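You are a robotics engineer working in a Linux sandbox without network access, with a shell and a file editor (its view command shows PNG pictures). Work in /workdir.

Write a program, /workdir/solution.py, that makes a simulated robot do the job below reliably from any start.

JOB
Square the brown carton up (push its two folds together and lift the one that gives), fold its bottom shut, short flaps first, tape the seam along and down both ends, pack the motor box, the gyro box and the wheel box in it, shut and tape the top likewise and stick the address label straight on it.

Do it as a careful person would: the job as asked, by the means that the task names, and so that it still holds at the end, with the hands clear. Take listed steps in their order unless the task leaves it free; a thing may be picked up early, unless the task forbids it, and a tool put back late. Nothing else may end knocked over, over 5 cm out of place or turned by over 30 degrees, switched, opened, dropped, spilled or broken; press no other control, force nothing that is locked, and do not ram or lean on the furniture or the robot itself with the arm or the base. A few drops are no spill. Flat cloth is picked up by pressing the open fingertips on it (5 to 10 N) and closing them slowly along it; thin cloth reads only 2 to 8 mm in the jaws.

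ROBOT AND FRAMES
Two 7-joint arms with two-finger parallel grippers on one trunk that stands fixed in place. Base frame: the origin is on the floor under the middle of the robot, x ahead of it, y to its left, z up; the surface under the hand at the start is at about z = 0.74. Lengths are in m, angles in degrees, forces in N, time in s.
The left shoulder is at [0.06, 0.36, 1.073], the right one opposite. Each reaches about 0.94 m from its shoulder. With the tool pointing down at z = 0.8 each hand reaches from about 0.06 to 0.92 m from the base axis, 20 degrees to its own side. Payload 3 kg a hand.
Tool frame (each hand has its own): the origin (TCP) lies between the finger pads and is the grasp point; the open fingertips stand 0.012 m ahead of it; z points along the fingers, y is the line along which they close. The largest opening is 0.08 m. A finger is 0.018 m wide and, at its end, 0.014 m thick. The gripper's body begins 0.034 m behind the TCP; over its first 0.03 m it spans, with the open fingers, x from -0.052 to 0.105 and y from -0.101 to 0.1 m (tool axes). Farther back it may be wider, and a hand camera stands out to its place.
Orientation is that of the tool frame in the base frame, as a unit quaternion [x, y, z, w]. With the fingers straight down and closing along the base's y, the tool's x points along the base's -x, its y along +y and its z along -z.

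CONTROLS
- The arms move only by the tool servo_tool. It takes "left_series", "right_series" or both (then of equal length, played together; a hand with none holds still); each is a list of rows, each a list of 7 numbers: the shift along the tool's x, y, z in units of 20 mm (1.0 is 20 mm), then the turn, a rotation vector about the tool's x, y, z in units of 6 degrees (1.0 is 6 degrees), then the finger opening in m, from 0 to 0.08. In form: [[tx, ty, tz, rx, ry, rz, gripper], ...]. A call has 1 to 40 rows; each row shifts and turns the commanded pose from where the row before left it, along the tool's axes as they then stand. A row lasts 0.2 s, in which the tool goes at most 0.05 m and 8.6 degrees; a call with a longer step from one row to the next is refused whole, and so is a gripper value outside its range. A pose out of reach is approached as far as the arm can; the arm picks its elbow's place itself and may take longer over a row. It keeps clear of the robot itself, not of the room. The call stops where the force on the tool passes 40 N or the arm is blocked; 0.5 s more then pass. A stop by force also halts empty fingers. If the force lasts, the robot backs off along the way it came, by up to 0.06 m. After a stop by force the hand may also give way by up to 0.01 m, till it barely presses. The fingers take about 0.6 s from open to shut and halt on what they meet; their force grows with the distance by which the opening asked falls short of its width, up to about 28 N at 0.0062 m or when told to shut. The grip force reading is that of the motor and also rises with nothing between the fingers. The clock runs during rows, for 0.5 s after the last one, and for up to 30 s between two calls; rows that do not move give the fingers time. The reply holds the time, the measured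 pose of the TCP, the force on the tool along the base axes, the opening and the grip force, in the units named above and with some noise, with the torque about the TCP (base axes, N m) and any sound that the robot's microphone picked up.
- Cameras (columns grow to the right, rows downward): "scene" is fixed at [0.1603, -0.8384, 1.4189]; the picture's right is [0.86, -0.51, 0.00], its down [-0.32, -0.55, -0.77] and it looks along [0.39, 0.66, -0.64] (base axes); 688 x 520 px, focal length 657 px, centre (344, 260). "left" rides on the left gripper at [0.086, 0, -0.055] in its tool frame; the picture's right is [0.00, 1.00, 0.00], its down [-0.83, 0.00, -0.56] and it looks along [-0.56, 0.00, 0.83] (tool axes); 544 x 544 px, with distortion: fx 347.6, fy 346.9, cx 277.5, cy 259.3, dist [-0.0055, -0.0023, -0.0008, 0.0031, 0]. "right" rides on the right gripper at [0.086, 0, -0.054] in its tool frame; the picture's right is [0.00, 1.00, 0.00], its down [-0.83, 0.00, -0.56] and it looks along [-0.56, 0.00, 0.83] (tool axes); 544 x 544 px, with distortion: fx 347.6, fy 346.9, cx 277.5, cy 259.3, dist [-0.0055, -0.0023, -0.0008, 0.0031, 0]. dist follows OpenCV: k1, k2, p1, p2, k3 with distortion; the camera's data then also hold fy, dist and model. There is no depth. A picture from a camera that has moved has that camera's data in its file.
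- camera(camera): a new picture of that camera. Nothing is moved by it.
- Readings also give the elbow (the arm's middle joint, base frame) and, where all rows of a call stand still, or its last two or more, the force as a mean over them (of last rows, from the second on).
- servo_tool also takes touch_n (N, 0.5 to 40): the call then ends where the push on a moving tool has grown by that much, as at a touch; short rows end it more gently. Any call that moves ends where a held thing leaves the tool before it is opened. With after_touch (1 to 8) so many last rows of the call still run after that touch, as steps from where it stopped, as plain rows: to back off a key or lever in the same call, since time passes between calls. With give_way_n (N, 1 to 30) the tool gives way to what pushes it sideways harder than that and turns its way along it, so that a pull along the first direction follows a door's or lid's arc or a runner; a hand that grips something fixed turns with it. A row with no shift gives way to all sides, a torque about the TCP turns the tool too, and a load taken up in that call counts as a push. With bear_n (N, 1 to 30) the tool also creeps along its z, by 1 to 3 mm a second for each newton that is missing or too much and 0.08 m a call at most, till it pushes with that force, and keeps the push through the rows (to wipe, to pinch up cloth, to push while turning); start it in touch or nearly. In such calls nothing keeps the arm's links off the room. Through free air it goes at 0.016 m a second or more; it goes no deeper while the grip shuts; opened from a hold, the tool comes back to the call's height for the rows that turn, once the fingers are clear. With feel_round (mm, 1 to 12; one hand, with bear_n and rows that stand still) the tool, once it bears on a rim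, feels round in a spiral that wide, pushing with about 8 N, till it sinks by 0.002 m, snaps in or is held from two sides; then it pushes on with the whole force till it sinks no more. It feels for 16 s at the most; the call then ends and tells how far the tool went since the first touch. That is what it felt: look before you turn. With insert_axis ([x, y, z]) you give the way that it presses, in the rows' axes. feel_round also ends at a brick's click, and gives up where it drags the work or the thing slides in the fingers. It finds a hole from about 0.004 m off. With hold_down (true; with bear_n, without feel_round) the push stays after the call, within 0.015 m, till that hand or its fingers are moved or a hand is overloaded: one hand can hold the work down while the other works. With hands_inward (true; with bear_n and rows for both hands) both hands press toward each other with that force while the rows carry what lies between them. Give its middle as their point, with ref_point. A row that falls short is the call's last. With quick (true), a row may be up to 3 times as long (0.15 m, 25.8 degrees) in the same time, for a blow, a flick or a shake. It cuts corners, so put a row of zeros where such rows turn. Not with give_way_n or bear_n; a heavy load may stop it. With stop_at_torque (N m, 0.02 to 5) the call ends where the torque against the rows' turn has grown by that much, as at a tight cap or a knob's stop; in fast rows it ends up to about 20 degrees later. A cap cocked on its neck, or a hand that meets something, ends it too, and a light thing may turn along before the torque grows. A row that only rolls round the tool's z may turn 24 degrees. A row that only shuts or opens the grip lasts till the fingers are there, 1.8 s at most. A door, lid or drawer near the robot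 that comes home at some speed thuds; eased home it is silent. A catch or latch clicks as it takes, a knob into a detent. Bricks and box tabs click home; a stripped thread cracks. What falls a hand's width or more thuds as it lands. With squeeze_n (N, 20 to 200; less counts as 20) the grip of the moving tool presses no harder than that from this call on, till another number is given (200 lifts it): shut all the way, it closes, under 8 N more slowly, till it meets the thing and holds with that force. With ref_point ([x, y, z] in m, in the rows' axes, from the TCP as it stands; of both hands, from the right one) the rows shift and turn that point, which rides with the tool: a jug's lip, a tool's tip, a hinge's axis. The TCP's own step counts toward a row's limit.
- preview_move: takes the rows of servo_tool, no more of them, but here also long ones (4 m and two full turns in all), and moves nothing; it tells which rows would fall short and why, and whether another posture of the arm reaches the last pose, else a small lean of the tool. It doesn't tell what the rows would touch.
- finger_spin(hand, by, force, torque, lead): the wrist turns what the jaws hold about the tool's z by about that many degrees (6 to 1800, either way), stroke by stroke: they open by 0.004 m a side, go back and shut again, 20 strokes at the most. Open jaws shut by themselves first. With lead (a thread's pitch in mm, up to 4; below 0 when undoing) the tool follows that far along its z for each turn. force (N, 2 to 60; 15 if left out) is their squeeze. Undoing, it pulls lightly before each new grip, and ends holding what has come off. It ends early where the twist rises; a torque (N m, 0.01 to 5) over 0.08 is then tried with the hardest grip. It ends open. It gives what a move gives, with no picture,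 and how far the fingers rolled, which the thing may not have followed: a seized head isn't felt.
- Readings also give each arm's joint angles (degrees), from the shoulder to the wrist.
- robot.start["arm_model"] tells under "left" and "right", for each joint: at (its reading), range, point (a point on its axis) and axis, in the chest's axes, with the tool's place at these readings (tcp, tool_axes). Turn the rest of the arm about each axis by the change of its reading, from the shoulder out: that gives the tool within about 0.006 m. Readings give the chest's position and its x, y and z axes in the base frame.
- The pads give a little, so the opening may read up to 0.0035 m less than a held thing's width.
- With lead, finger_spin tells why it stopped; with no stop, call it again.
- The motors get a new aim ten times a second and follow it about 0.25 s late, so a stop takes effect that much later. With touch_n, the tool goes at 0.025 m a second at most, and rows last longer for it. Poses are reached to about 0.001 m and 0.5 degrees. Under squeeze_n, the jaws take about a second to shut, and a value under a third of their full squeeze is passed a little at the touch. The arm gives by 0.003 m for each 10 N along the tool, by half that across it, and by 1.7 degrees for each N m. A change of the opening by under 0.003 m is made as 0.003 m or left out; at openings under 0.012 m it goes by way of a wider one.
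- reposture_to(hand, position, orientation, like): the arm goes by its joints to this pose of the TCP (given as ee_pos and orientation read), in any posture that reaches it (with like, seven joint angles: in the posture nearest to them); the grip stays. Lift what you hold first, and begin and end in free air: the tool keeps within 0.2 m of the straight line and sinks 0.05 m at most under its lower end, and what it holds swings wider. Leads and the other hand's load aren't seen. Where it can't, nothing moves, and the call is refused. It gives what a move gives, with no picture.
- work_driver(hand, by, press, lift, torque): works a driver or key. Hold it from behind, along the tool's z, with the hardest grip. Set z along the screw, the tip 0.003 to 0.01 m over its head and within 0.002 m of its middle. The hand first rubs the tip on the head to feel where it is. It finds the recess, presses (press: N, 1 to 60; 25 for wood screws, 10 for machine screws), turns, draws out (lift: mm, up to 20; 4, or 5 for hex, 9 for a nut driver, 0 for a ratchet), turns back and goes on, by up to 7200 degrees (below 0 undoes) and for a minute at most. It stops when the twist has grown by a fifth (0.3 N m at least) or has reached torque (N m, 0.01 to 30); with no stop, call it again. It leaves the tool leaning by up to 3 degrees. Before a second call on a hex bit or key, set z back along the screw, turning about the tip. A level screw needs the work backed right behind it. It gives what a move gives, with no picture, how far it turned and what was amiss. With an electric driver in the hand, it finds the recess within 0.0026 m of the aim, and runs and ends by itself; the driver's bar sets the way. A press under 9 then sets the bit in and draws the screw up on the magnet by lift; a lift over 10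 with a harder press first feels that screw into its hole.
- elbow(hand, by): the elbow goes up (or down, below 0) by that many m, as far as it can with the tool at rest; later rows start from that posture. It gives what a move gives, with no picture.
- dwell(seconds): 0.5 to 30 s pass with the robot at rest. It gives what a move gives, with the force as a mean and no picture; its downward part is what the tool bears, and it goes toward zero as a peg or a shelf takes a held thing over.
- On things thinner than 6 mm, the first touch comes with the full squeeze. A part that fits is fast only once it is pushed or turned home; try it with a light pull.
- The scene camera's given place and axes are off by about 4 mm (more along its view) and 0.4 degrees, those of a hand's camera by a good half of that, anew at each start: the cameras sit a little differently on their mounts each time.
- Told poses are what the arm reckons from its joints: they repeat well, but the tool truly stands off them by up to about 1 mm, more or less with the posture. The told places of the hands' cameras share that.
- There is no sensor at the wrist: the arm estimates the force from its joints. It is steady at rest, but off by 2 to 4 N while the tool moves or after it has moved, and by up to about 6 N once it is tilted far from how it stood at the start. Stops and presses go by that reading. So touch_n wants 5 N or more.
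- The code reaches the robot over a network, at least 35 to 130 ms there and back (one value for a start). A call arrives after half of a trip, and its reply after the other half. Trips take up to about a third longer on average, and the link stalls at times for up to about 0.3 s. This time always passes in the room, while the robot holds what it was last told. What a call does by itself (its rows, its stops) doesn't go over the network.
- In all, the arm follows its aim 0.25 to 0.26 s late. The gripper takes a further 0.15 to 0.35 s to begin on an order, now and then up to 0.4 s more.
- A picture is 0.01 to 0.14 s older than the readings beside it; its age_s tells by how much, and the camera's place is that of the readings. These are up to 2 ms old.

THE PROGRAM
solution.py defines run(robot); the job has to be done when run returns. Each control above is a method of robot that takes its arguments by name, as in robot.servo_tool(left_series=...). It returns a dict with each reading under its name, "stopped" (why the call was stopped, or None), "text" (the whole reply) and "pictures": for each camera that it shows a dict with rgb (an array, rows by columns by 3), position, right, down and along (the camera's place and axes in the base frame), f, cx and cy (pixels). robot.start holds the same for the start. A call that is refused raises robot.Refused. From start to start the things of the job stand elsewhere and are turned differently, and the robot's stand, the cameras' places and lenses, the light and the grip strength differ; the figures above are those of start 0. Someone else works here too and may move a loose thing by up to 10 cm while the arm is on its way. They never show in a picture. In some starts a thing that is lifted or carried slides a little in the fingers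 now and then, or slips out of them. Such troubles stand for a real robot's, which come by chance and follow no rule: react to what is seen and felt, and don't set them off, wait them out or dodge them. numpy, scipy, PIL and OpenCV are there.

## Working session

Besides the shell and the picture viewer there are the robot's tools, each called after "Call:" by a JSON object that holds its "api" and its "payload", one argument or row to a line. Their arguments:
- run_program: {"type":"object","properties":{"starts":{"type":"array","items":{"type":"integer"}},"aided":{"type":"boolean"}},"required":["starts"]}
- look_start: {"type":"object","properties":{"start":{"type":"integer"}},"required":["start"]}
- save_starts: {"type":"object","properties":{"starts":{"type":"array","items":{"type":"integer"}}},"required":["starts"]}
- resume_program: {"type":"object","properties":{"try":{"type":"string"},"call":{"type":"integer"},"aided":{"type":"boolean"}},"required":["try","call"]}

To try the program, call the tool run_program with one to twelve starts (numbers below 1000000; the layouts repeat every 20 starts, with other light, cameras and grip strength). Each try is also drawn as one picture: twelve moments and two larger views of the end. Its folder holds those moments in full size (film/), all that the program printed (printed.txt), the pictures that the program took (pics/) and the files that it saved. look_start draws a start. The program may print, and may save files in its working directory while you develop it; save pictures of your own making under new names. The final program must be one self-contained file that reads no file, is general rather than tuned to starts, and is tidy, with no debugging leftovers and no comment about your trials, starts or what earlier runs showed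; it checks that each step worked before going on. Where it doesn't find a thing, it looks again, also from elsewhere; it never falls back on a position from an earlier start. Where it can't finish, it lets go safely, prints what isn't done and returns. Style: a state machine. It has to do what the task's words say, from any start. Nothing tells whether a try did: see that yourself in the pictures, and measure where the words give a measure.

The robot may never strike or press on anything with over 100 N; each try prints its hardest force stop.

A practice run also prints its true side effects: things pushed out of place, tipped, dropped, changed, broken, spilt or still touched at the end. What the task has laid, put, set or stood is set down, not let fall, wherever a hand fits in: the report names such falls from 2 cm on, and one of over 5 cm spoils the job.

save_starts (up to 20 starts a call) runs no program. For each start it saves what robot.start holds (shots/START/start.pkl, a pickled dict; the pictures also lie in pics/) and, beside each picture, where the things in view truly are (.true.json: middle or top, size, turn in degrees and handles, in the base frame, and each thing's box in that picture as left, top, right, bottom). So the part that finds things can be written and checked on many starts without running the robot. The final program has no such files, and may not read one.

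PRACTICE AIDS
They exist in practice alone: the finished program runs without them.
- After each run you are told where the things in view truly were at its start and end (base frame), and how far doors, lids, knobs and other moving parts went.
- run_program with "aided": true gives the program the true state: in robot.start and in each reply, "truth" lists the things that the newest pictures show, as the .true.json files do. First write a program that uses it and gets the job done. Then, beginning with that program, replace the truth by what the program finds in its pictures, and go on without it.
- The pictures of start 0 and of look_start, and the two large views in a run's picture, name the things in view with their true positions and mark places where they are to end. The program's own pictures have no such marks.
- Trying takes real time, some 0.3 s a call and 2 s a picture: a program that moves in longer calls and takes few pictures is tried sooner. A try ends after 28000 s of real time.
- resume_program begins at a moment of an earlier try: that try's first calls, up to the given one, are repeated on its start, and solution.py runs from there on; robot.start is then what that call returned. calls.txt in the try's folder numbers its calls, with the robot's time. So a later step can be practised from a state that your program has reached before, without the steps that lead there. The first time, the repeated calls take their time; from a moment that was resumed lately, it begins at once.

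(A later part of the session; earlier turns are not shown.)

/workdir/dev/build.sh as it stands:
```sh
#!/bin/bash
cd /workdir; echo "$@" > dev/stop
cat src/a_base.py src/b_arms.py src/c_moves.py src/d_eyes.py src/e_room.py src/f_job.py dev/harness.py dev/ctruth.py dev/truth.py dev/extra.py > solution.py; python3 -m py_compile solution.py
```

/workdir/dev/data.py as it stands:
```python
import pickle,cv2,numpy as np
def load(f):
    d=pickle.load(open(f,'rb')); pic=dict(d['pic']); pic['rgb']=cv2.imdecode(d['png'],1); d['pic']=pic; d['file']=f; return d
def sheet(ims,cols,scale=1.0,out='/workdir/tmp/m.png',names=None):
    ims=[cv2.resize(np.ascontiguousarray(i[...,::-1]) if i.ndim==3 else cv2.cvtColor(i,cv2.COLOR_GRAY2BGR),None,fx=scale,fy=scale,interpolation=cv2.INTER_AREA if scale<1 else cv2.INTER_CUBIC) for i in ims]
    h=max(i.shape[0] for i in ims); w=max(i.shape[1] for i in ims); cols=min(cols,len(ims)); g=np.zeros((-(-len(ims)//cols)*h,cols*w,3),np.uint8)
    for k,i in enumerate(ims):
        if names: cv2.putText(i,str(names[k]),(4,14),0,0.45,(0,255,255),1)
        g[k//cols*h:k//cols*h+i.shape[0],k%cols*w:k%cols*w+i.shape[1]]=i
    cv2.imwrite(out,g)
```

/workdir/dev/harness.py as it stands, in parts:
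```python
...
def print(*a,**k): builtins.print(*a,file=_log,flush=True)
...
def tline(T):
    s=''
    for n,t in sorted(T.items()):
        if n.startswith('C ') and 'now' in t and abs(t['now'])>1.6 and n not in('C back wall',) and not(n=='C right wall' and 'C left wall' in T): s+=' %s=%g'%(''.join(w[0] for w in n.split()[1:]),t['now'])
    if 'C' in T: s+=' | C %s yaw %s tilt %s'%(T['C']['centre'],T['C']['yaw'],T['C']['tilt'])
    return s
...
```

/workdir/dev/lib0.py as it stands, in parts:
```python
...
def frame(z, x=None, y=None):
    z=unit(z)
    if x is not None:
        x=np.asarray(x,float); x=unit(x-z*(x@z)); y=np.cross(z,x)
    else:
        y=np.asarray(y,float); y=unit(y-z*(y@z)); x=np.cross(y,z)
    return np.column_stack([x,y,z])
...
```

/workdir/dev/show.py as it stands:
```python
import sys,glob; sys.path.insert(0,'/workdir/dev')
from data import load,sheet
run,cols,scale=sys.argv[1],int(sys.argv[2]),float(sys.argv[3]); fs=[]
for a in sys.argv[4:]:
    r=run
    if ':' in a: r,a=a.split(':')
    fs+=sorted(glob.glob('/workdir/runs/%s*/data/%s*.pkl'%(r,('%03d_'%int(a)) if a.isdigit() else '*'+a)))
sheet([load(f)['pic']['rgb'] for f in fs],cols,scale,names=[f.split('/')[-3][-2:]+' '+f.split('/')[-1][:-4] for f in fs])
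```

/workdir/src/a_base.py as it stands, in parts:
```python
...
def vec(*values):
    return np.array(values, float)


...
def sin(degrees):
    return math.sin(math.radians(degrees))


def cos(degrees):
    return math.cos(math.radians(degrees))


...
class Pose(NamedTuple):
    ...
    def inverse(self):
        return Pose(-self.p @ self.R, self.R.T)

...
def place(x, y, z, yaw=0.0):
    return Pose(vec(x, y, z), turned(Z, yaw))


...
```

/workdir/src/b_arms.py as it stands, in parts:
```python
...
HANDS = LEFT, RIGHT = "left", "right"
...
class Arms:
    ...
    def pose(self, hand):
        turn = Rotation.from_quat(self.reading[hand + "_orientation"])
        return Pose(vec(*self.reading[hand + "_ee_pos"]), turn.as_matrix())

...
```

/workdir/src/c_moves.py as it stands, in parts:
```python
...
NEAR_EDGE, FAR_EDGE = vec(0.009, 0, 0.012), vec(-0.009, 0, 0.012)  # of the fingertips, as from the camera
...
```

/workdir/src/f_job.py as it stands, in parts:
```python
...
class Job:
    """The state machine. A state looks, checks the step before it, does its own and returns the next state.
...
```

View /workdir/tmp/m.png

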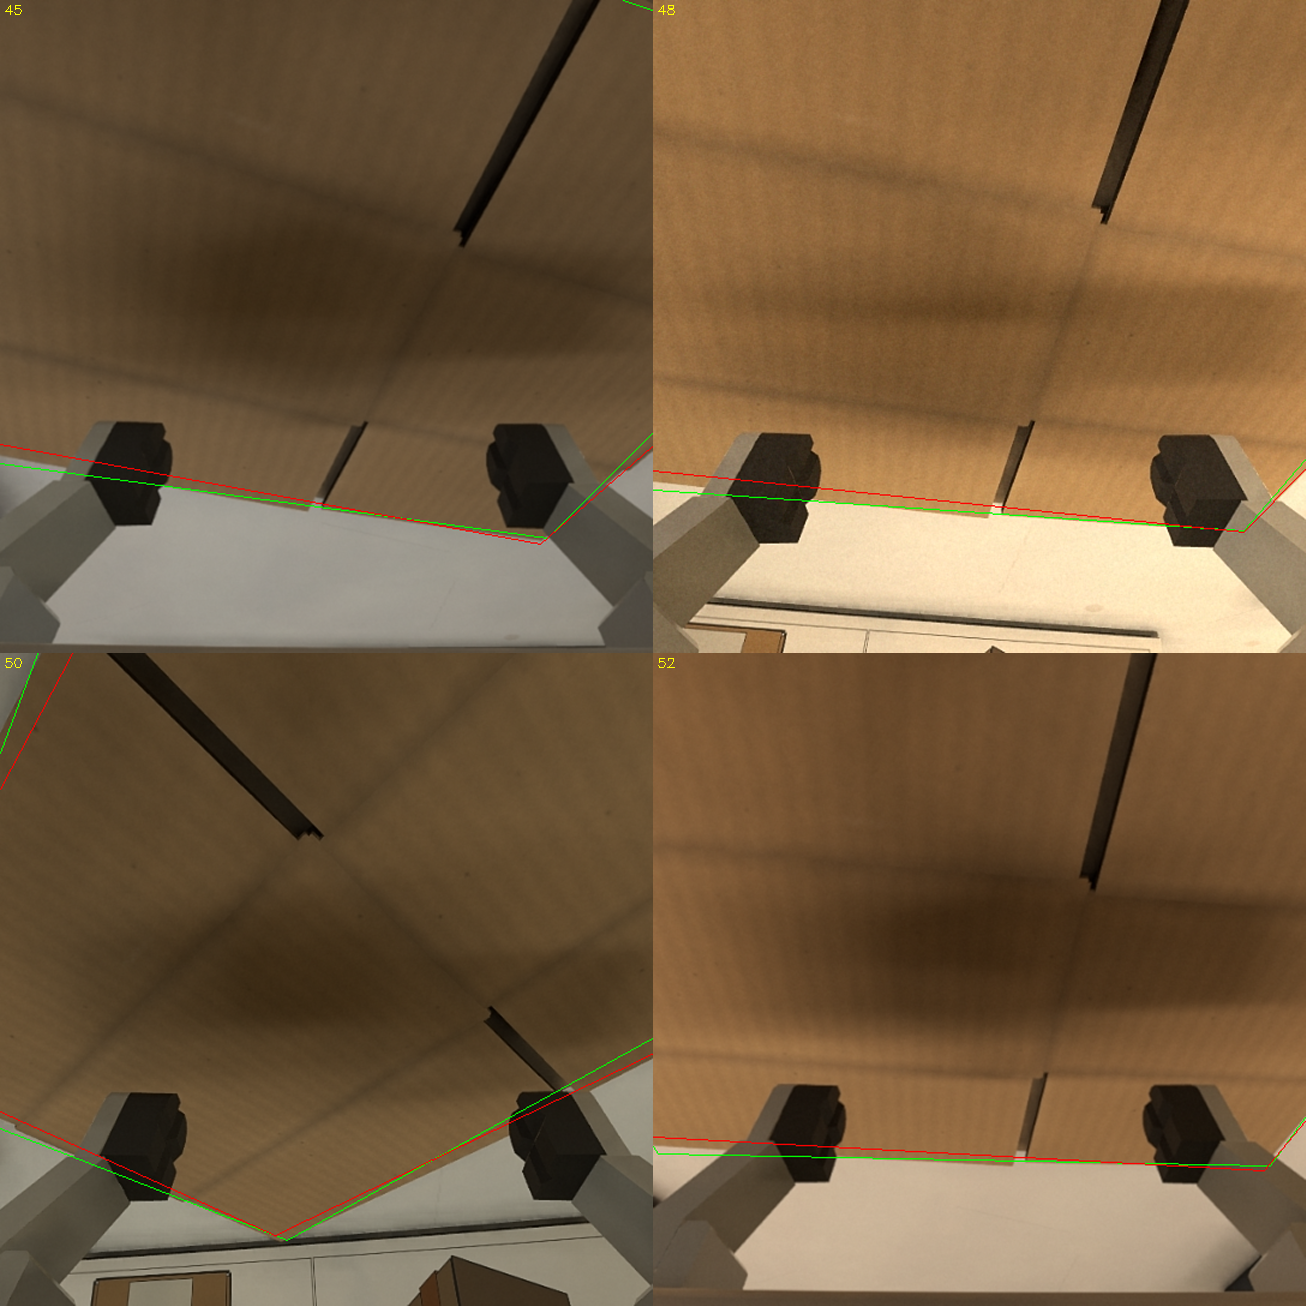

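```bash
cd /workdir; sed -n '1,/== place_tube/p' runs/078_start50/log.txt | cut -c1-150; python3 dev/show.py 078_start50 4 0.7 4 6 9 11 30 63 74 97
```

```text
== survey call 1 t=1
   11 carton at 0.525 -0.220 80 err   1.9  -2.3  -0.0 q0.96
   11 tape gun at 0.445 -0.484 13 err   0.6  -2.6   0.6 q0.92
   11 label feeder at 0.611 0.084 12 err  -1.6   0.9   0.2 q0.82
   11 motor box at 0.328 -0.039 10 err  -2.1  -0.2   0.6 q0.74
   11 gyro box at 0.332 0.057 173 err   2.3  -1.1   0.1 q0.88
   11 wheel box at 0.419 0.138 93 err  -2.2  -2.4  -0.7 q0.89
== make_room call 13 t=15
   16 motor box at 0.330 -0.038 10 err  -0.2  -0.4   0.6 q0.89
   23 motor box at 0.295 -0.015 64 err  -0.1   2.7   0.2 q0.41
== make_room call 24 t=38
== place_flat call 27 t=44
   30 carton at 0.526 -0.220 80 err   1.6  -1.5  -0.2 q0.97
   33 carton at 0.523 -0.215 -94 err  -3.0  -5.6   5.8 q0.90
== place_flat call 38 t=63
   41 carton at 0.476 -0.182 125 err   0.8  -2.4  -0.4 q0.98
   44 carton at 0.480 -0.188 -50 err   8.5  -3.2   4.7 q0.90
== place_flat call 49 t=78
   52 carton at 0.465 -0.181 138 err   0.1  -2.2  -0.2 q0.98
   55 carton at 0.471 -0.186 -37 err   8.2  -1.7   4.5 q0.90
== place_flat call 60 t=93
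   63 carton at 0.460 -0.182 145 err   0.3  -2.3   0.1 q0.98
   66 carton at 0.467 -0.185 -31 err   7.7  -1.3   4.2 q0.89
== place_flat call 71 t=108
   74 carton at 0.464 -0.182 141 err   1.1  -3.0  -0.6 q0.98
== square_up call 75 t=113
   80 carton at 0.463 -0.180 -40 err  -1.5  -2.8  -1.6 q0.80
== place_tube call 94 t=164
```

View /workdir/tmp/m.png

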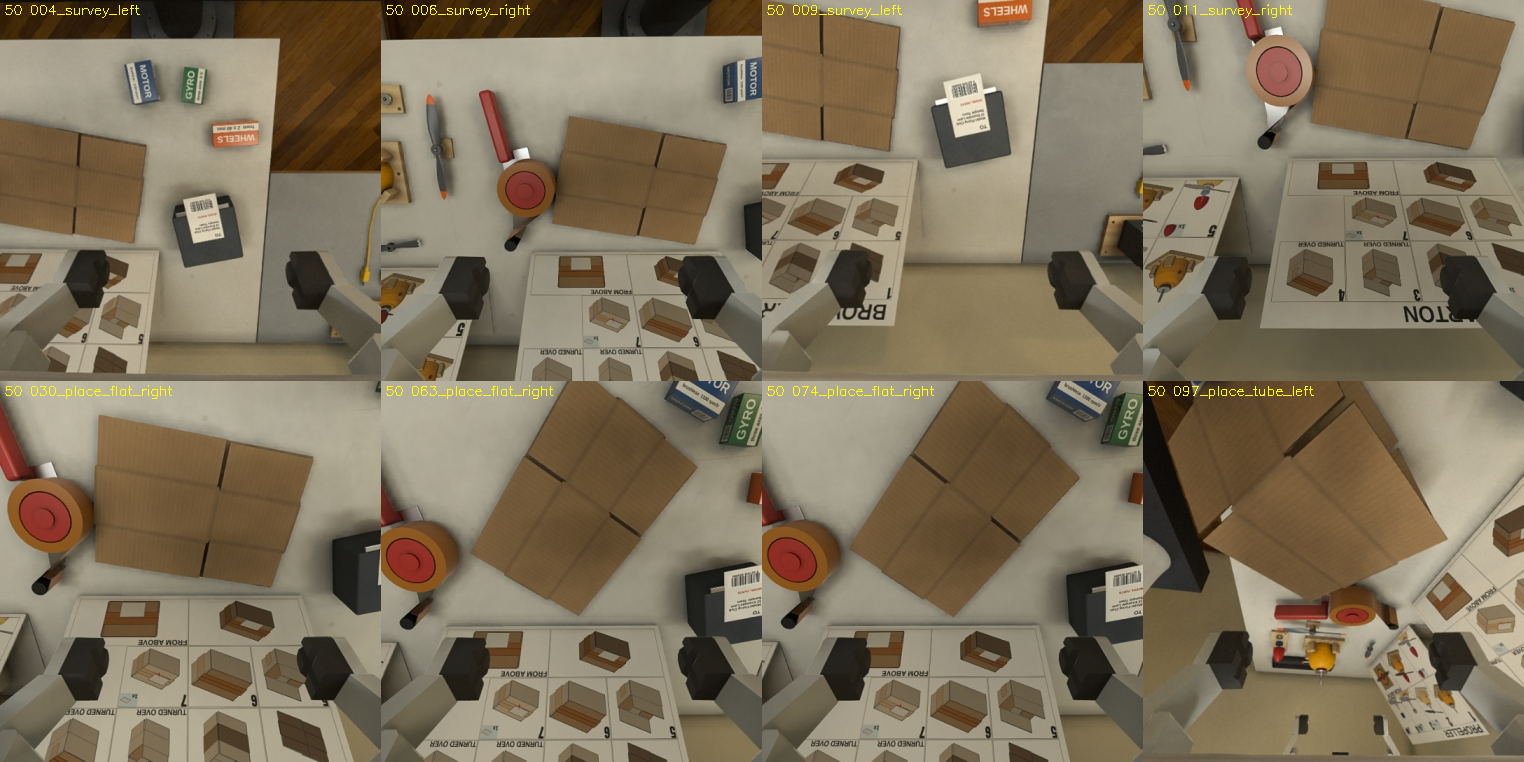

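```bash
cd /workdir; cat > dev/extra.py <<'E'

_work=Job.work
def work(self,*a,**k):
    r=_work(self,*a,**k); A=self.arms; T={t['name'].replace('brown carton','C').strip():t for t in A.robot.camera(camera='scene').get('truth',[]) if 'centre' in t}
    L=A.reading; print('  ',A.robot.n,*[(np.round(vec(*L[h+'_ft_force'])@self.flat.R),np.round(1e3*(A.pose(h).p-A.aim[h].p)@self.flat.R)) for h in HANDS],tline(T)); return r
Job.work=work
E
dev/build.sh place_tube trouble
```

```text
(no output)
```

Call:
{"api": "resume_program", "payload": {
  "try": "078_start50",
  "call": 75,
  "aided": true
}}

```text
start 50: the program ran to its end; ended at 166 s after 30 calls; force stops 0; side effects: none; picture: runs/083_start50/film.png
truly, at the start (base frame, m): brown carton middle [0.54, -0.151, 0.742], turned -100.0 degrees; motor box middle [0.33, -0.038, 0.758], turned 9.0 degrees; brown carton inside top [0.502, -0.144, 0.811], turned -100.0 degrees; gyro box middle [0.334, 0.056, 0.753], turned 173.0 degrees; wheel box middle [0.422, 0.136, 0.755], turned -86.0 degrees; address label middle [0.576, 0.076, 0.815], turned -78.0 degrees; brown carton back bottom flap middle [0.438, -0.27, 0.75], turned to 0.0 degrees (shut 90.0, open 0.0); brown carton back wall middle [0.516, -0.284, 0.75], turned to 178.0 degrees (shut 90.0, open 0.0); label feeder middle [0.613, 0.084, 0.777], turned -78.0 degrees; red tape gun middle [0.491, -0.454, 0.769], turned 12.0 degrees; brown carton back top flap middle [0.594, -0.298, 0.75], turned to 0.0 degrees (shut 90.0, open 0.0); brown carton front bottom flap middle [0.462, -0.137, 0.742], turned to 0.0 degrees (shut 90.0, open 0.0); brown carton left bottom flap middle [0.471, -0.11, 0.748], turned to 0.0 degrees (shut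 90.0, open 0.0); brown carton left wall middle [0.545, -0.124, 0.748], turned to 2.0 degrees (shut 90.0, open 0.0); brown carton front top flap middle [0.618, -0.165, 0.742], turned to 0.0 degrees (shut 90.0, open 0.0); brown carton left top flap middle [0.619, -0.137, 0.748], turned to 0.0 degrees (shut 90.0, open 0.0)
truly, at the end (base frame, m): brown carton middle [0.351, -0.093, 0.742], turned -39.0 degrees; motor box middle [0.274, 0.005, 0.758], turned 51.0 degrees; brown carton inside top [0.327, -0.122, 0.811], turned -39.0 degrees; gyro box middle [0.314, 0.073, 0.753], turned 169.0 degrees; wheel box middle [0.422, 0.136, 0.755], turned -86.0 degrees; address label middle [0.576, 0.076, 0.815], turned -78.0 degrees; brown carton right wall middle [0.459, -0.18, 0.796], turned to 51.8 degrees (shut 90.0, open 0.0); brown carton back wall middle [0.416, -0.145, 0.852], turned to 128.2 degrees (shut 90.0, open 0.0); brown carton right top flap middle [0.506, -0.121, 0.795], turned to -0.0 degrees (shut 90.0, open 0.0); brown carton back top flap middle [0.466, -0.084, 0.852], turned to 0.0 degrees (shut 90.0, open 0.0); brown carton right bottom flap middle [0.411, -0.238, 0.795], turned to 0.0 degrees (shut 90.0, open 0.0); brown carton back bottom flap middle [0.366, -0.207, 0.852], turned to 0.0 degrees (shut 90.0, open 0.0); brown carton left wall middle [0.309, -0.058, 0.798], turned to 51.8 degrees (shut 90.0, open 0.0); brown carton left top flap middle [0.356, 0.0, 0.798], turned to 0.0 degrees (shut 90.0, open 0.0); brown carton left bottom flap middle [0.261, -0.116, 0.798], turned to 0.0 degrees (shut 90.0, open 0.0); carton leaflet middle [0.779, -0.232, 0.873], turned -90.0 degrees
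truly, parts that move: brown carton back bottom flap turns from 90 (shut) to 0 (open) degrees: 0 at the start, 0 to 0 on the way, 0 at the end; brown carton back wall turns from 90 (shut) to 0 (open) degrees: 178 at the start, 86.4 to 178 on the way, 128.2 at the end; brown carton back top flap turns from 90 (shut) to 0 (open) degrees: 0 at the start, 0 to 0 on the way, 0 at the end; brown carton front bottom flap turns from 90 (shut) to 0 (open) degrees: 0 at the start, 0 to 0.1 on the way, 0.1 at the end; brown carton left bottom flap turns from 90 (shut) to 0 (open) degrees: 0 at the start, 0 to 0 on the way, 0 at the end; brown carton left wall turns from 90 (shut) to 0 (open) degrees: 2 at the start, 2 to 93.6 on the way, 51.8 at the end; brown carton front top flap turns from 90 (shut) to 0 (open) degrees: 0 at the start, 0 to 0.3 on the way, 0.3 at the end; brown carton left top flap turns from 90 (shut) to 0 (open) degrees: 0 at the start, 0 to 0 on the way, 0 at the end
```

```bash
cd /workdir; sed 's/array//g' runs/083*/log.txt; python3 dev/show.py 083 3 0.7 scene
```

```text
resumed /workdir/runs/078_start50/ck_075_square_up.pkl
   80 carton at 0.462 -0.180 -40 err  -1.4  -3.1  -1.6 q0.79
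   82 (([-2.,  0.,  0.]), ([ 0., -0.,  1.])) (([-1.,  1.,  2.]), ([ 1., -0., -2.]))  lw=2 | C [0.411, -0.136, 0.742] yaw -38.0 tilt 0
   84 (([-1.,  2., -1.]), ([-0., -0.,  1.])) (([-1.,  3.,  2.]), ([-0., -0., -2.]))  lw=2 | C [0.411, -0.136, 0.742] yaw -38.0 tilt 0
   86 (([-2.,  1.,  1.]), ([0., 0., 0.])) (([-1.,  3.,  2.]), ([-0., -0., -2.]))  lw=2 | C [0.411, -0.136, 0.742] yaw -38.0 tilt 0
   88 (([-18.,   2.,   6.]), ([-6., -0., -0.])) (([19., -1.,  0.]), ([ 9., -1.,  1.]))  lw=3 | C [0.399, -0.127, 0.742] yaw -39.0 tilt 0
   90 (([-13.,   1.,   5.]), ([-5., -0., -0.])) (([6., 0., 6.]), ([ 4., -0.,  1.]))  lw=49.3 | C [0.402, -0.128, 0.742] yaw -39.0 tilt 0
   92 (([-8.,  1., -1.]), ([-3., -0., -1.])) (([ 6., -0.,  2.]), ([ 2.,  0., -0.]))  lw=57.5 | C [0.404, -0.13, 0.743] yaw -39.0 tilt 1
   94 (([-9.,  1.,  2.]), ([-3., -0.,  1.])) (([ 7.,  0., -1.]), ([ 3., -0., -1.]))  lw=62.4 | C [0.406, -0.132, 0.743] yaw -39.0 tilt 1
   96 (([-24.,   1.,   7.]), ([-8., -1.,  2.])) (([14.,  1., 15.]), ([6., 0., 4.]))  lw=91.2 | C [0.429, -0.151, 0.742] yaw -39.0 tilt 0
   98 (([-3.,  1.,  0.]), ([0., 2., 0.])) (([ 1.,  0., 18.]), ([1., 0., 4.]))  lw=93.6 | C [0.429, -0.151, 0.742] yaw -39.0 tilt 0
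   100 (([-2.,  1., -1.]), ([0., 1., 0.])) (([1., 1., 1.]), ([-0.,  0., -2.]))  lw=80.5 | C [0.352, -0.093, 0.743] yaw -39.0 tilt 1
   103 (([-2.,  1., -1.]), ([0., 1., 0.])) (([-2.,  1.,  0.]), ([-1., -0., -2.]))  lw=51.8 | C [0.351, -0.093, 0.742] yaw -39.0 tilt 0
== place_tube call 105 t=165
end 105 165.4 not done: ['square the carton up', 'fold the bottom shut', 'tape the bottom', 'pack the motor box', 'pack the gyro box', 'pack the wheel box', 'fold the top shut', 'tape the top', 'stick the label on']
```

View /workdir/tmp/m.png

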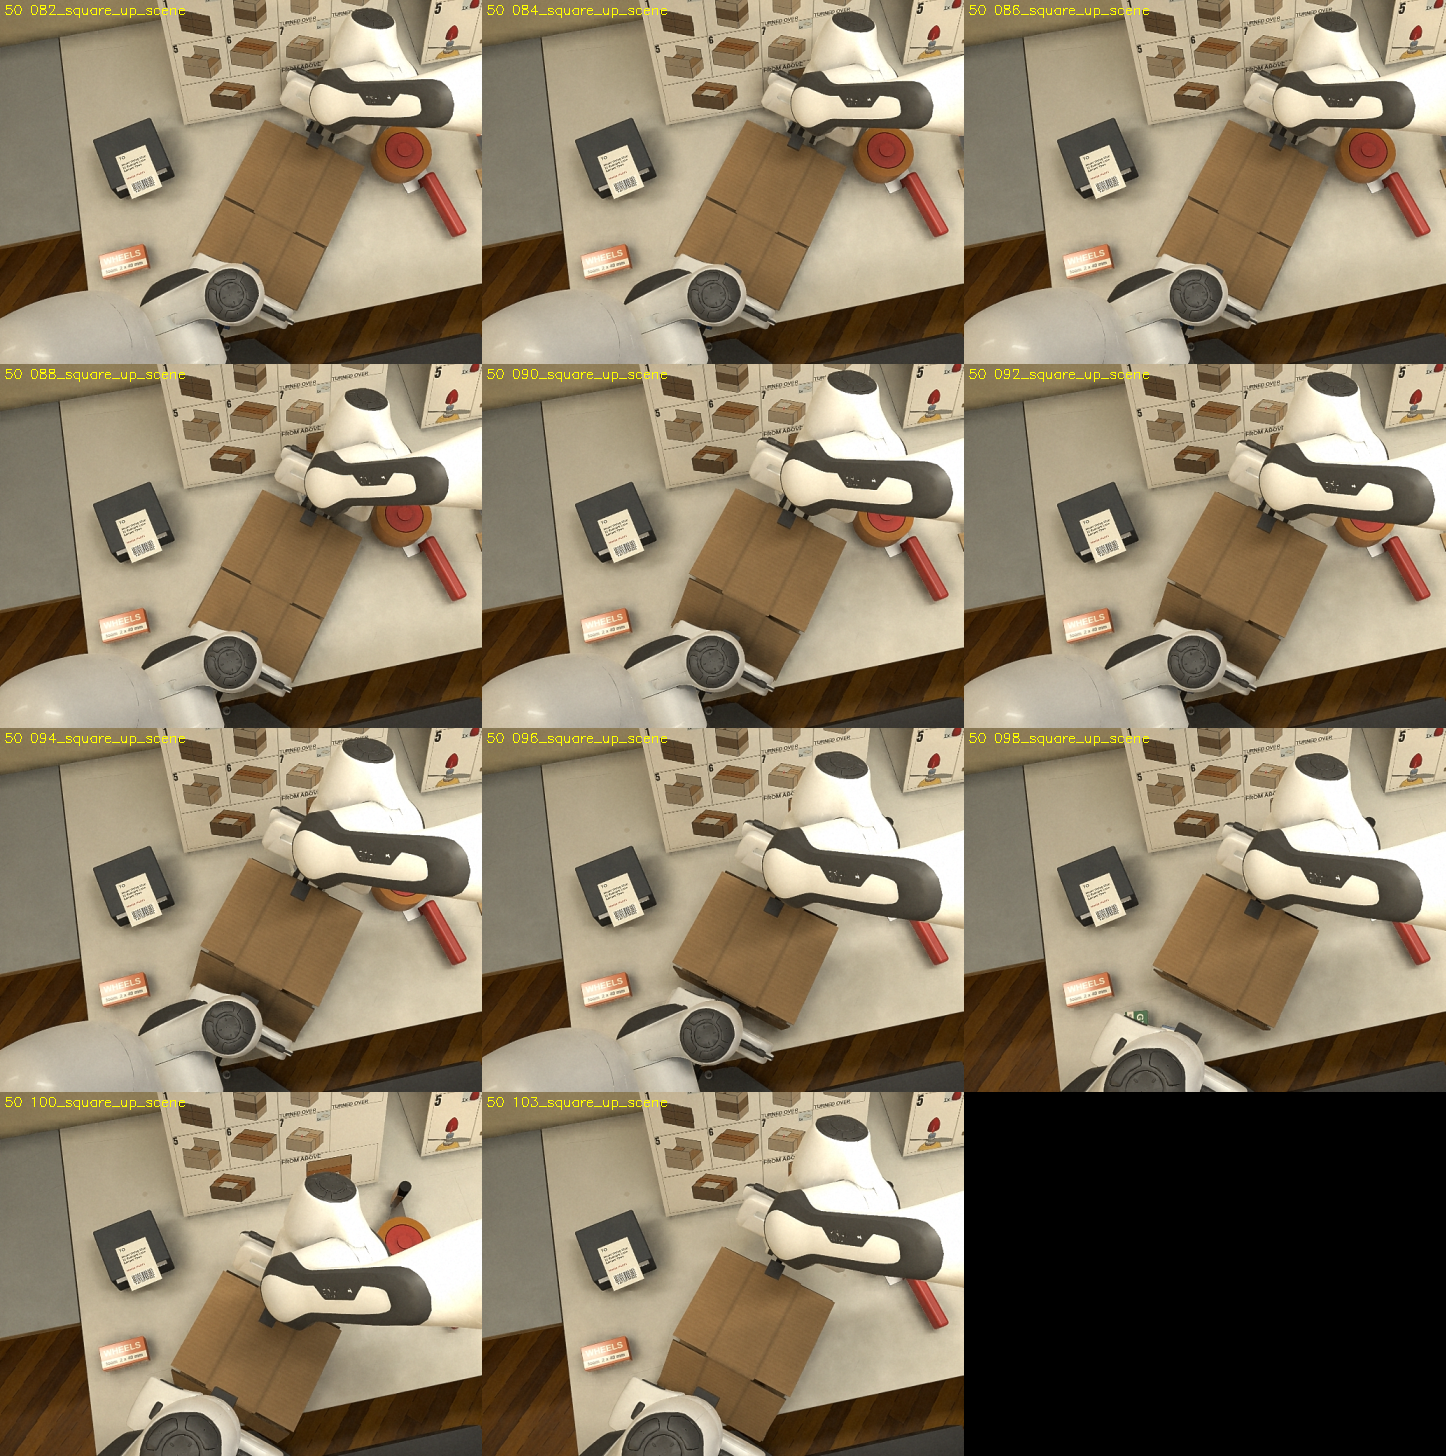

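```bash
cd /workdir; cat > dev/extra.py <<'E'

_work=Job.work
def work(self,frame,beats,**k):
    A=self.arms
    parts=[beats[i:i+2] for i in range(0,len(beats),2)] if len(beats) in(15,16) else [beats]
    for part in parts:
        r=_work(self,frame,part,**k); A.robot.keep=len(parts)>1; T={t['name'].replace('brown carton','C').strip():t for t in A.robot.camera(camera='right').get('truth',[]) if 'centre' in t}
        T.update({t['name'].replace('brown carton','C').strip():t for t in A.robot.camera(camera='scene').get('truth',[]) if 'centre' in t} if 'C' not in T else {})
        L=A.reading; e=''
        if 'C' in T:
            lw=T['C left wall']['now'] if 'C left wall' in T else T['C right wall']['now']
            C=place(*T['C']['centre'],T['C']['yaw']); tip=C.inverse()(A.pose(RIGHT)(NEAR_EDGE))-vec(0.095+0.135*cos(lw),0,0.00175+0.135*sin(lw))
            e='lw %.1f Cx %.1f tilt %s tip-hinge %s'%(lw,1e3*frame.inverse()(C.p)[0],T['C']['tilt'],np.round(1e3*tip,1))
        print('  ',A.robot.n,*['%s %s'%(np.round(vec(*L[h+'_ft_force'])@self.flat.R)[::2],np.round(1e3*(A.pose(h).p-A.aim[h].p)@self.flat.R)[::2]) for h in HANDS],e)
    return r
Job.work=work
E
dev/build.sh place_tube trouble; grep -h "== square_up" runs/078_start4[5-9]/log.txt
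```

```text
== square_up call 81 t=101
== square_up call 41 t=55
== square_up call 51 t=68
== square_up call 42 t=66
== square_up call 43 t=65
```

Call:
{"api": "resume_program", "payload": {
  "try": "078_start50",
  "call": 75,
  "aided": true
}}

```text
start 50: the program ran to its end; ended at 176 s after 58 calls; force stops 0; side effects: none; picture: runs/084_start50/film.png
truly, at the start (base frame, m): brown carton middle [0.54, -0.151, 0.742], turned -100.0 degrees; motor box middle [0.33, -0.038, 0.758], turned 9.0 degrees; brown carton inside top [0.502, -0.144, 0.811], turned -100.0 degrees; gyro box middle [0.334, 0.056, 0.753], turned 173.0 degrees; wheel box middle [0.422, 0.136, 0.755], turned -86.0 degrees; address label middle [0.576, 0.076, 0.815], turned -78.0 degrees; brown carton back bottom flap middle [0.438, -0.27, 0.75], turned to 0.0 degrees (shut 90.0, open 0.0); brown carton back wall middle [0.516, -0.284, 0.75], turned to 178.0 degrees (shut 90.0, open 0.0); label feeder middle [0.613, 0.084, 0.777], turned -78.0 degrees; red tape gun middle [0.491, -0.454, 0.769], turned 12.0 degrees; brown carton back top flap middle [0.594, -0.298, 0.75], turned to 0.0 degrees (shut 90.0, open 0.0); brown carton front bottom flap middle [0.462, -0.137, 0.742], turned to 0.0 degrees (shut 90.0, open 0.0); brown carton left bottom flap middle [0.471, -0.11, 0.748], turned to 0.0 degrees (shut 90.0, open 0.0); brown carton left wall middle [0.545, -0.124, 0.748], turned to 2.0 degrees (shut 90.0, open 0.0); brown carton front top flap middle [0.618, -0.165, 0.742], turned to 0.0 degrees (shut 90.0, open 0.0); brown carton left top flap middle [0.619, -0.137, 0.748], turned to 0.0 degrees (shut 90.0, open 0.0)
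truly, at the end (base frame, m): brown carton middle [0.352, -0.093, 0.742], turned -39.0 degrees; motor box middle [0.274, 0.004, 0.758], turned 51.0 degrees; brown carton inside top [0.328, -0.123, 0.811], turned -39.0 degrees; gyro box middle [0.315, 0.073, 0.753], turned 170.0 degrees; wheel box middle [0.422, 0.136, 0.755], turned -86.0 degrees; address label middle [0.576, 0.076, 0.815], turned -78.0 degrees; brown carton right wall middle [0.456, -0.178, 0.799], turned to 56.4 degrees (shut 90.0, open 0.0); brown carton back wall middle [0.41, -0.14, 0.858], turned to 123.7 degrees (shut 90.0, open 0.0); brown carton right top flap middle [0.504, -0.119, 0.799], turned to -0.0 degrees (shut 90.0, open 0.0); brown carton right bottom flap middle [0.409, -0.236, 0.799], turned to 0.0 degrees (shut 90.0, open 0.0); brown carton back top flap middle [0.46, -0.079, 0.858], turned to 0.0 degrees (shut 90.0, open 0.0); brown carton back bottom flap middle [0.36, -0.202, 0.858], turned to 0.0 degrees (shut 90.0, open 0.0); brown carton left wall middle [0.306, -0.056, 0.801], turned to 56.4 degrees (shut 90.0, open 0.0); brown carton left bottom flap middle [0.259, -0.114, 0.801], turned to 0.0 degrees (shut 90.0, open 0.0); brown carton left top flap middle [0.354, 0.003, 0.801], turned to 0.1 degrees (shut 90.0, open 0.0); carton leaflet middle [0.779, -0.232, 0.873], turned -90.0 degrees
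truly, parts that move: brown carton back bottom flap turns from 90 (shut) to 0 (open) degrees: 0 at the start, 0 to 0 on the way, 0 at the end; brown carton back wall turns from 90 (shut) to 0 (open) degrees: 178 at the start, 70 to 178 on the way, 123.7 at the end; brown carton back top flap turns from 90 (shut) to 0 (open) degrees: 0 at the start, 0 to 0 on the way, 0 at the end; brown carton front bottom flap turns from 90 (shut) to 0 (open) degrees: 0 at the start, 0 to 0.1 on the way, 0.1 at the end; brown carton left bottom flap turns from 90 (shut) to 0 (open) degrees: 0 at the start, 0 to 0 on the way, 0 at the end; brown carton left wall turns from 90 (shut) to 0 (open) degrees: 2 at the start, 2 to 110 on the way, 56.4 at the end; brown carton front top flap turns from 90 (shut) to 0 (open) degrees: 0 at the start, 0 to 0.2 on the way, 0.2 at the end; brown carton left top flap turns from 90 (shut) to 0 (open) degrees: 0 at the start, 0 to 0.1 on the way, 0.1 at the end
```

Call:
{"api": "resume_program", "payload": {
  "try": "078_start45",
  "call": 81,
  "aided": true
}}

```text
start 45: the program ran to its end; ended at 164 s after 58 calls; force stops 0; side effects: none; picture: runs/085_start45/film.png
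truly, at the start (base frame, m): brown carton middle [0.524, -0.073, 0.742], turned -90.0 degrees; motor box middle [0.421, 0.07, 0.758], turned 76.0 degrees; brown carton inside top [0.485, -0.073, 0.811], turned -90.0 degrees; gyro box middle [0.385, 0.201, 0.753], turned 51.0 degrees; wheel box middle [0.554, 0.21, 0.755], turned -135.0 degrees; address label middle [0.647, 0.13, 0.815], turned -90.0 degrees; brown carton back top flap middle [0.603, -0.207, 0.75], turned to 0.0 degrees (shut 90.0, open 0.0); brown carton right top flap middle [0.599, -0.235, 0.744], turned to -0.0 degrees (shut 90.0, open 0.0); brown carton back wall middle [0.524, -0.207, 0.75], turned to 178.0 degrees (shut 90.0, open 0.0); brown carton right wall middle [0.524, -0.235, 0.744], turned to 2.0 degrees (shut 90.0, open 0.0); label feeder middle [0.685, 0.13, 0.777], turned -90.0 degrees; red tape gun middle [0.553, -0.426, 0.769], turned 2.0 degrees; brown carton front top flap middle [0.603, -0.073, 0.742], turned to 0.0 degrees (shut 90.0, open 0.0); brown carton left top flap middle [0.599, -0.045, 0.748], turned to 0.0 degrees (shut 90.0, open 0.0); brown carton back bottom flap middle [0.445, -0.207, 0.75], turned to 0.0 degrees (shut 90.0, open 0.0); carton leaflet middle [0.918, -0.16, 0.873], turned -90.0 degrees
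truly, at the end (base frame, m): brown carton middle [0.501, -0.113, 0.742], turned -106.0 degrees; motor box middle [0.421, 0.07, 0.758], turned 76.0 degrees; brown carton inside top [0.464, -0.102, 0.811], turned -106.0 degrees; gyro box middle [0.385, 0.201, 0.753], turned 51.0 degrees; brown carton right wall middle [0.472, -0.216, 0.81], turned to 80.8 degrees (shut 90.0, open 0.0); brown carton back wall middle [0.495, -0.133, 0.879], turned to 99.2 degrees (shut 90.0, open 0.0); brown carton right bottom flap middle [0.399, -0.196, 0.81], turned to 0.0 degrees (shut 90.0, open 0.0); brown carton right top flap middle [0.544, -0.237, 0.81], turned to -0.0 degrees (shut 90.0, open 0.0); brown carton back bottom flap middle [0.419, -0.112, 0.879], turned to 0.0 degrees (shut 90.0, open 0.0); brown carton back top flap middle [0.571, -0.155, 0.879], turned to 0.0 degrees (shut 90.0, open 0.0); brown carton left wall middle [0.524, -0.03, 0.811], turned to 80.8 degrees (shut 90.0, open 0.0); brown carton left bottom flap middle [0.452, -0.009, 0.811], turned to 0.0 degrees (shut 90.0, open 0.0); brown carton left top flap middle [0.597, -0.05, 0.811], turned to 0.0 degrees (shut 90.0, open 0.0); brown carton front bottom flap middle [0.425, -0.091, 0.742], turned to 0.1 degrees (shut 90.0, open 0.0); brown carton front top flap middle [0.577, -0.134, 0.742], turned to 0.1 degrees (shut 90.0, open 0.0); label feeder middle [0.685, 0.13, 0.777], turned -90.0 degrees
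truly, parts that move: brown carton back top flap turns from 90 (shut) to 0 (open) degrees: 0 at the start, 0 to 0 on the way, 0 at the end; brown carton right top flap turns from 90 (shut) to 0 (open) degrees: -0 at the start, -0 to -0 on the way, -0 at the end; brown carton back wall turns from 90 (shut) to 0 (open) degrees: 178 at the start, 54.2 to 178 on the way, 99.2 at the end; brown carton right wall turns from 90 (shut) to 0 (open) degrees: 2 at the start, 2 to 125.8 on the way, 80.8 at the end; brown carton front top flap turns from 90 (shut) to 0 (open) degrees: 0 at the start, 0 to 0.1 on the way, 0.1 at the end; brown carton left top flap turns from 90 (shut) to 0 (open) degrees: 0 at the start, 0 to 0 on the way, 0 at the end; brown carton back bottom flap turns from 90 (shut) to 0 (open) degrees: 0 at the start, 0 to 0 on the way, 0 at the end; brown carton left bottom flap turns from 90 (shut) to 0 (open) degrees: 0 at the start, 0 to 0 on the way, 0 at the end
```

```bash
cd /workdir; cat runs/08[45]*/log.txt | grep -v ^end
```

```text
resumed /workdir/runs/078_start50/ck_075_square_up.pkl
   80 carton at 0.463 -0.180 -39 err  -1.2  -3.0  -1.4 q0.80
   82 [-2. -0.] [-0.  0.] [-2.  3.] [ 0. -3.] lw 2.0 Cx -67.1 tilt 0 tip-hinge [10.1 -4.9  5.1]
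   84 [-1. -1.] [0. 0.] [-1.  2.] [ 0. -2.] lw 2.0 Cx -67.1 tilt 0 tip-hinge [ 9.9 -5.3 -2.4]
   86 [-3.  1.] [0. 0.] [-1.  1.] [ 0. -2.] lw 2.0 Cx -67.1 tilt 0 tip-hinge [10.  -5.4 -2.5]
   88 [-19.   6.] [-6. -0.] [18.  1.] [10.  1.] lw 2.8 Cx -81.3 tilt 0 tip-hinge [-0.6 -2.5 -1.5]
   90 [-15.   6.] [-5. -0.] [8. 8.] [4. 1.] lw 49.5 Cx -78.5 tilt 0 tip-hinge [ 1.2 -1.2 -1.6]
   92 [-12.  -1.] [-3. -2.] [9. 1.] [3. 0.] lw 57.5 Cx -75.6 tilt 0 tip-hinge [ 1.4 -2.4 -2.3]
   94 [-13.   2.] [-3.  0.] [8. 2.] [ 3. -1.] lw 62.9 Cx -72.7 tilt 0 tip-hinge [-2.  -2.7  0.8]
   96 [-14.   4.] [-3.  1.] [11.  2.] [ 4. -1.] lw 67.5 Cx -67.7 tilt 0 tip-hinge [-1.3 -3.2  0.6]
   98 [-16.   6.] [-3.  1.] [10.  2.] [ 4. -0.] lw 71.9 Cx -63.5 tilt 0 tip-hinge [-0.4 -2.3 -0.1]
   100 [-17.   6.] [-4.  1.] [10.  2.] [ 5. -0.] lw 74.9 Cx -60.7 tilt 0 tip-hinge [-0.4 -2.3 -0. ]
   102 [-20.   7.] [-5.  1.] [11.  2.] [5. 1.] lw 78.8 Cx -56.5 tilt 0 tip-hinge [-0.7 -1.8 -0. ]
   104 [-22.   6.] [-6.  1.] [13.  7.] [6. 1.] lw 81.6 Cx -54.3 tilt 0 tip-hinge [-0.5 -2.4  0.1]
   106 [-22.   7.] [-6.  2.] [14. 10.] [6. 3.] lw 86.8 Cx -47.9 tilt 0 tip-hinge [ 0.5 -2.   0.4]
   108 [-24.   6.] [-7.  2.] [14. 11.] [6. 4.] lw 89.9 Cx -44.3 tilt 0 tip-hinge [-0.5 -2.3  0.5]
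   110 [-22.   5.] [-6.  1.] [12. 14.] [6. 4.] lw 94.3 Cx -36.5 tilt 0 tip-hinge [-1.  -2.   0.7]
   112 [-0.  0.] [-1. -1.] [-1. 17.] [1. 4.] lw 96.6 Cx -36.5 tilt 0 tip-hinge [-0.4 -1.8  1. ]
   114 [-0.  1.] [-0.  0.] [-0. 17.] [0. 4.] lw 100.9 Cx -36.5 tilt 0 tip-hinge [-0.5 -2.   1. ]
   116 [-1.  1.] [-0.  0.] [-2. 20.] [-0.  4.] lw 105.0 Cx -36.5 tilt 0 tip-hinge [-0.8 -1.9  1.2]
   118 [-0.  1.] [-1.  0.] [-5. 18.] [-0.  4.] lw 110.0 Cx -36.5 tilt 0 tip-hinge [ 1.3 -1.9  1.3]
   120 [-0.  1.] [-0.  0.] [0. 1.] [-0. -2.] lw 82.7 Cx -109.1 tilt 0 tip-hinge [  1.7  -1.9 -15.2]
   122 [-0.  1.] [-0.  0.] [-0.  0.] [ 0. -2.] lw 82.4 Cx -113.5 tilt 2 tip-hinge [ -2.5  -0.6 -21. ]
   124 [-0.  1.] [-0.  0.] [1. 2.] [-1. -3.] lw 81.9 Cx -123.7 tilt 1 tip-hinge [ -2.3   0.8 -25.2]
   126 [0. 1.] [-0.  0.] [0. 1.] [-0. -2.] lw 81.7 Cx -130.8 tilt 1 tip-hinge [ -3.    1.5 -29.7]
   128 [-0.  1.] [-0.  0.] [-0. -1.] [-0. -2.] lw 81.6 Cx -138.7 tilt 0 tip-hinge [ -2.8   1.4 -34.8]
   131 [-0.  1.] [-0.  0.] [-1.  2.] [-1. -3.] lw 56.4 Cx -140.1 tilt 0 tip-hinge [21.2  1.5 17.7]
== place_tube call 133 t=176
resumed /workdir/runs/078_start45/ck_081_square_up.pkl
   86 carton at 0.480 -0.170 -106 err  -0.9  -2.3  -0.6 q0.78
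   88 [ 3. -0.] [ 0. -0.] [-2.  3.] [ 1. -2.] lw 2.0 Cx -65.8 tilt 0 tip-hinge [ 9.2 -3.5  6.1]
   90 [ 1. -1.] [0. 1.] [-2.  3.] [ 1. -1.] lw 2.0 Cx -65.8 tilt 0 tip-hinge [ 9.2 -2.8 -1.3]
   92 [-0. -1.] [0. 0.] [-2.  3.] [ 1. -1.] lw 2.0 Cx -65.8 tilt 0 tip-hinge [ 9.2 -2.8 -1.2]
   94 [-16.   1.] [-8. -0.] [16. -0.] [ 8. -0.] lw 2.0 Cx -84.0 tilt 0 tip-hinge [-0.1 -1.2 -0.7]
   96 [-10.   1.] [-5. -0.] [7. 5.] [3. 1.] lw 48.8 Cx -78.7 tilt 0 tip-hinge [-0.4 -0.  -0.7]
   98 [-7. -3.] [-3. -1.] [5. 2.] [ 3. -0.] lw 57.9 Cx -75.5 tilt 2 tip-hinge [ 1.6 -0.2 -4.2]
   100 [-7. -1.] [-3.  1.] [7. 0.] [ 3. -1.] lw 63.5 Cx -72.4 tilt 0 tip-hinge [-1.6 -0.8  0.9]
   102 [-9. -0.] [-4.  0.] [6. 0.] [ 3. -1.] lw 67.0 Cx -69.2 tilt 0 tip-hinge [-1.6 -0.4  1.1]
   104 [-11.   1.] [-5.  1.] [7. 0.] [ 3. -1.] lw 70.9 Cx -65.4 tilt 0 tip-hinge [-1.3 -1.4  0.1]
   106 [-13.  -0.] [-5.  1.] [8. 1.] [ 4. -0.] lw 74.6 Cx -61.2 tilt 0 tip-hinge [-1.2 -1.6  0.2]
   108 [-14.   2.] [-6.  1.] [11.  2.] [5. 0.] lw 77.8 Cx -59.3 tilt 0 tip-hinge [-0.7 -1.8  0.3]
   110 [-16.   2.] [-8.  1.] [11.  3.] [5. 1.] lw 81.4 Cx -56.2 tilt 0 tip-hinge [-0.5 -1.6  0.5]
   112 [-18.   3.] [-8.  2.] [12.  6.] [5. 2.] lw 84.3 Cx -53.3 tilt 0 tip-hinge [-0.9 -2.   0.3]
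   114 [-21.   2.] [-10.   2.] [13. 10.] [6. 3.] lw 87.5 Cx -50.1 tilt 0 tip-hinge [-1.3 -1.6  0.5]
   116 [-19.   3.] [-9.  2.] [11. 14.] [5. 4.] lw 93.2 Cx -41.6 tilt 0 tip-hinge [ 0.1 -0.8  1.1]
   118 [ 2. -1.] [-0. -0.] [-0. 12.] [1. 4.] lw 95.1 Cx -40.6 tilt 0 tip-hinge [-0.6 -1.4  1.1]
   120 [ 2. -0.] [-0. -0.] [-2. 14.] [-0.  5.] lw 99.3 Cx -40.6 tilt 0 tip-hinge [-0.8 -1.4  1.3]
   122 [ 2. -0.] [-0. -0.] [-4. 16.] [-0.  5.] lw 103.4 Cx -40.6 tilt 0 tip-hinge [-0.5 -1.5  1.6]
   124 [ 1. -0.] [-1. -1.] [-6. 16.] [-1.  6.] lw 107.6 Cx -40.6 tilt 0 tip-hinge [-0.4 -1.6  1.8]
   126 [ 2. -0.] [-0. -0.] [-6. 18.] [-2.  6.] lw 112.0 Cx -40.6 tilt 0 tip-hinge [-0.3 -1.6  2.2]
   128 [ 2. -1.] [-0. -1.] [-1.  3.] [ 1. -0.] lw 116.5 Cx -42.6 tilt 0 tip-hinge [ 5.8 -2.9 -4.3]
   130 [ 1. -0.] [ 0. -1.] [0. 2.] [ 0. -0.] lw 118.2 Cx -49.8 tilt 0 tip-hinge [ 7.7 -2.5 -7.1]
   132 [ 1. -1.] [ 0. -1.] [1. 3.] [ 1. -0.] lw 121.9 Cx -51.1 tilt 0 tip-hinge [ 9.  -3.3 -8.1]
   134 [ 1. -1.] [ 0. -1.] [0. 3.] [ 1. -0.] lw 125.7 Cx -52.0 tilt 0 tip-hinge [10.3 -2.7 -8.9]
   137 [ 1. -1.] [ 0. -1.] [-3.  0.] [ 1. -1.] lw 84.5 Cx -58.3 tilt 0 tip-hinge [ 2.9 -2.7 -2.3]
== place_tube call 139 t=164
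```

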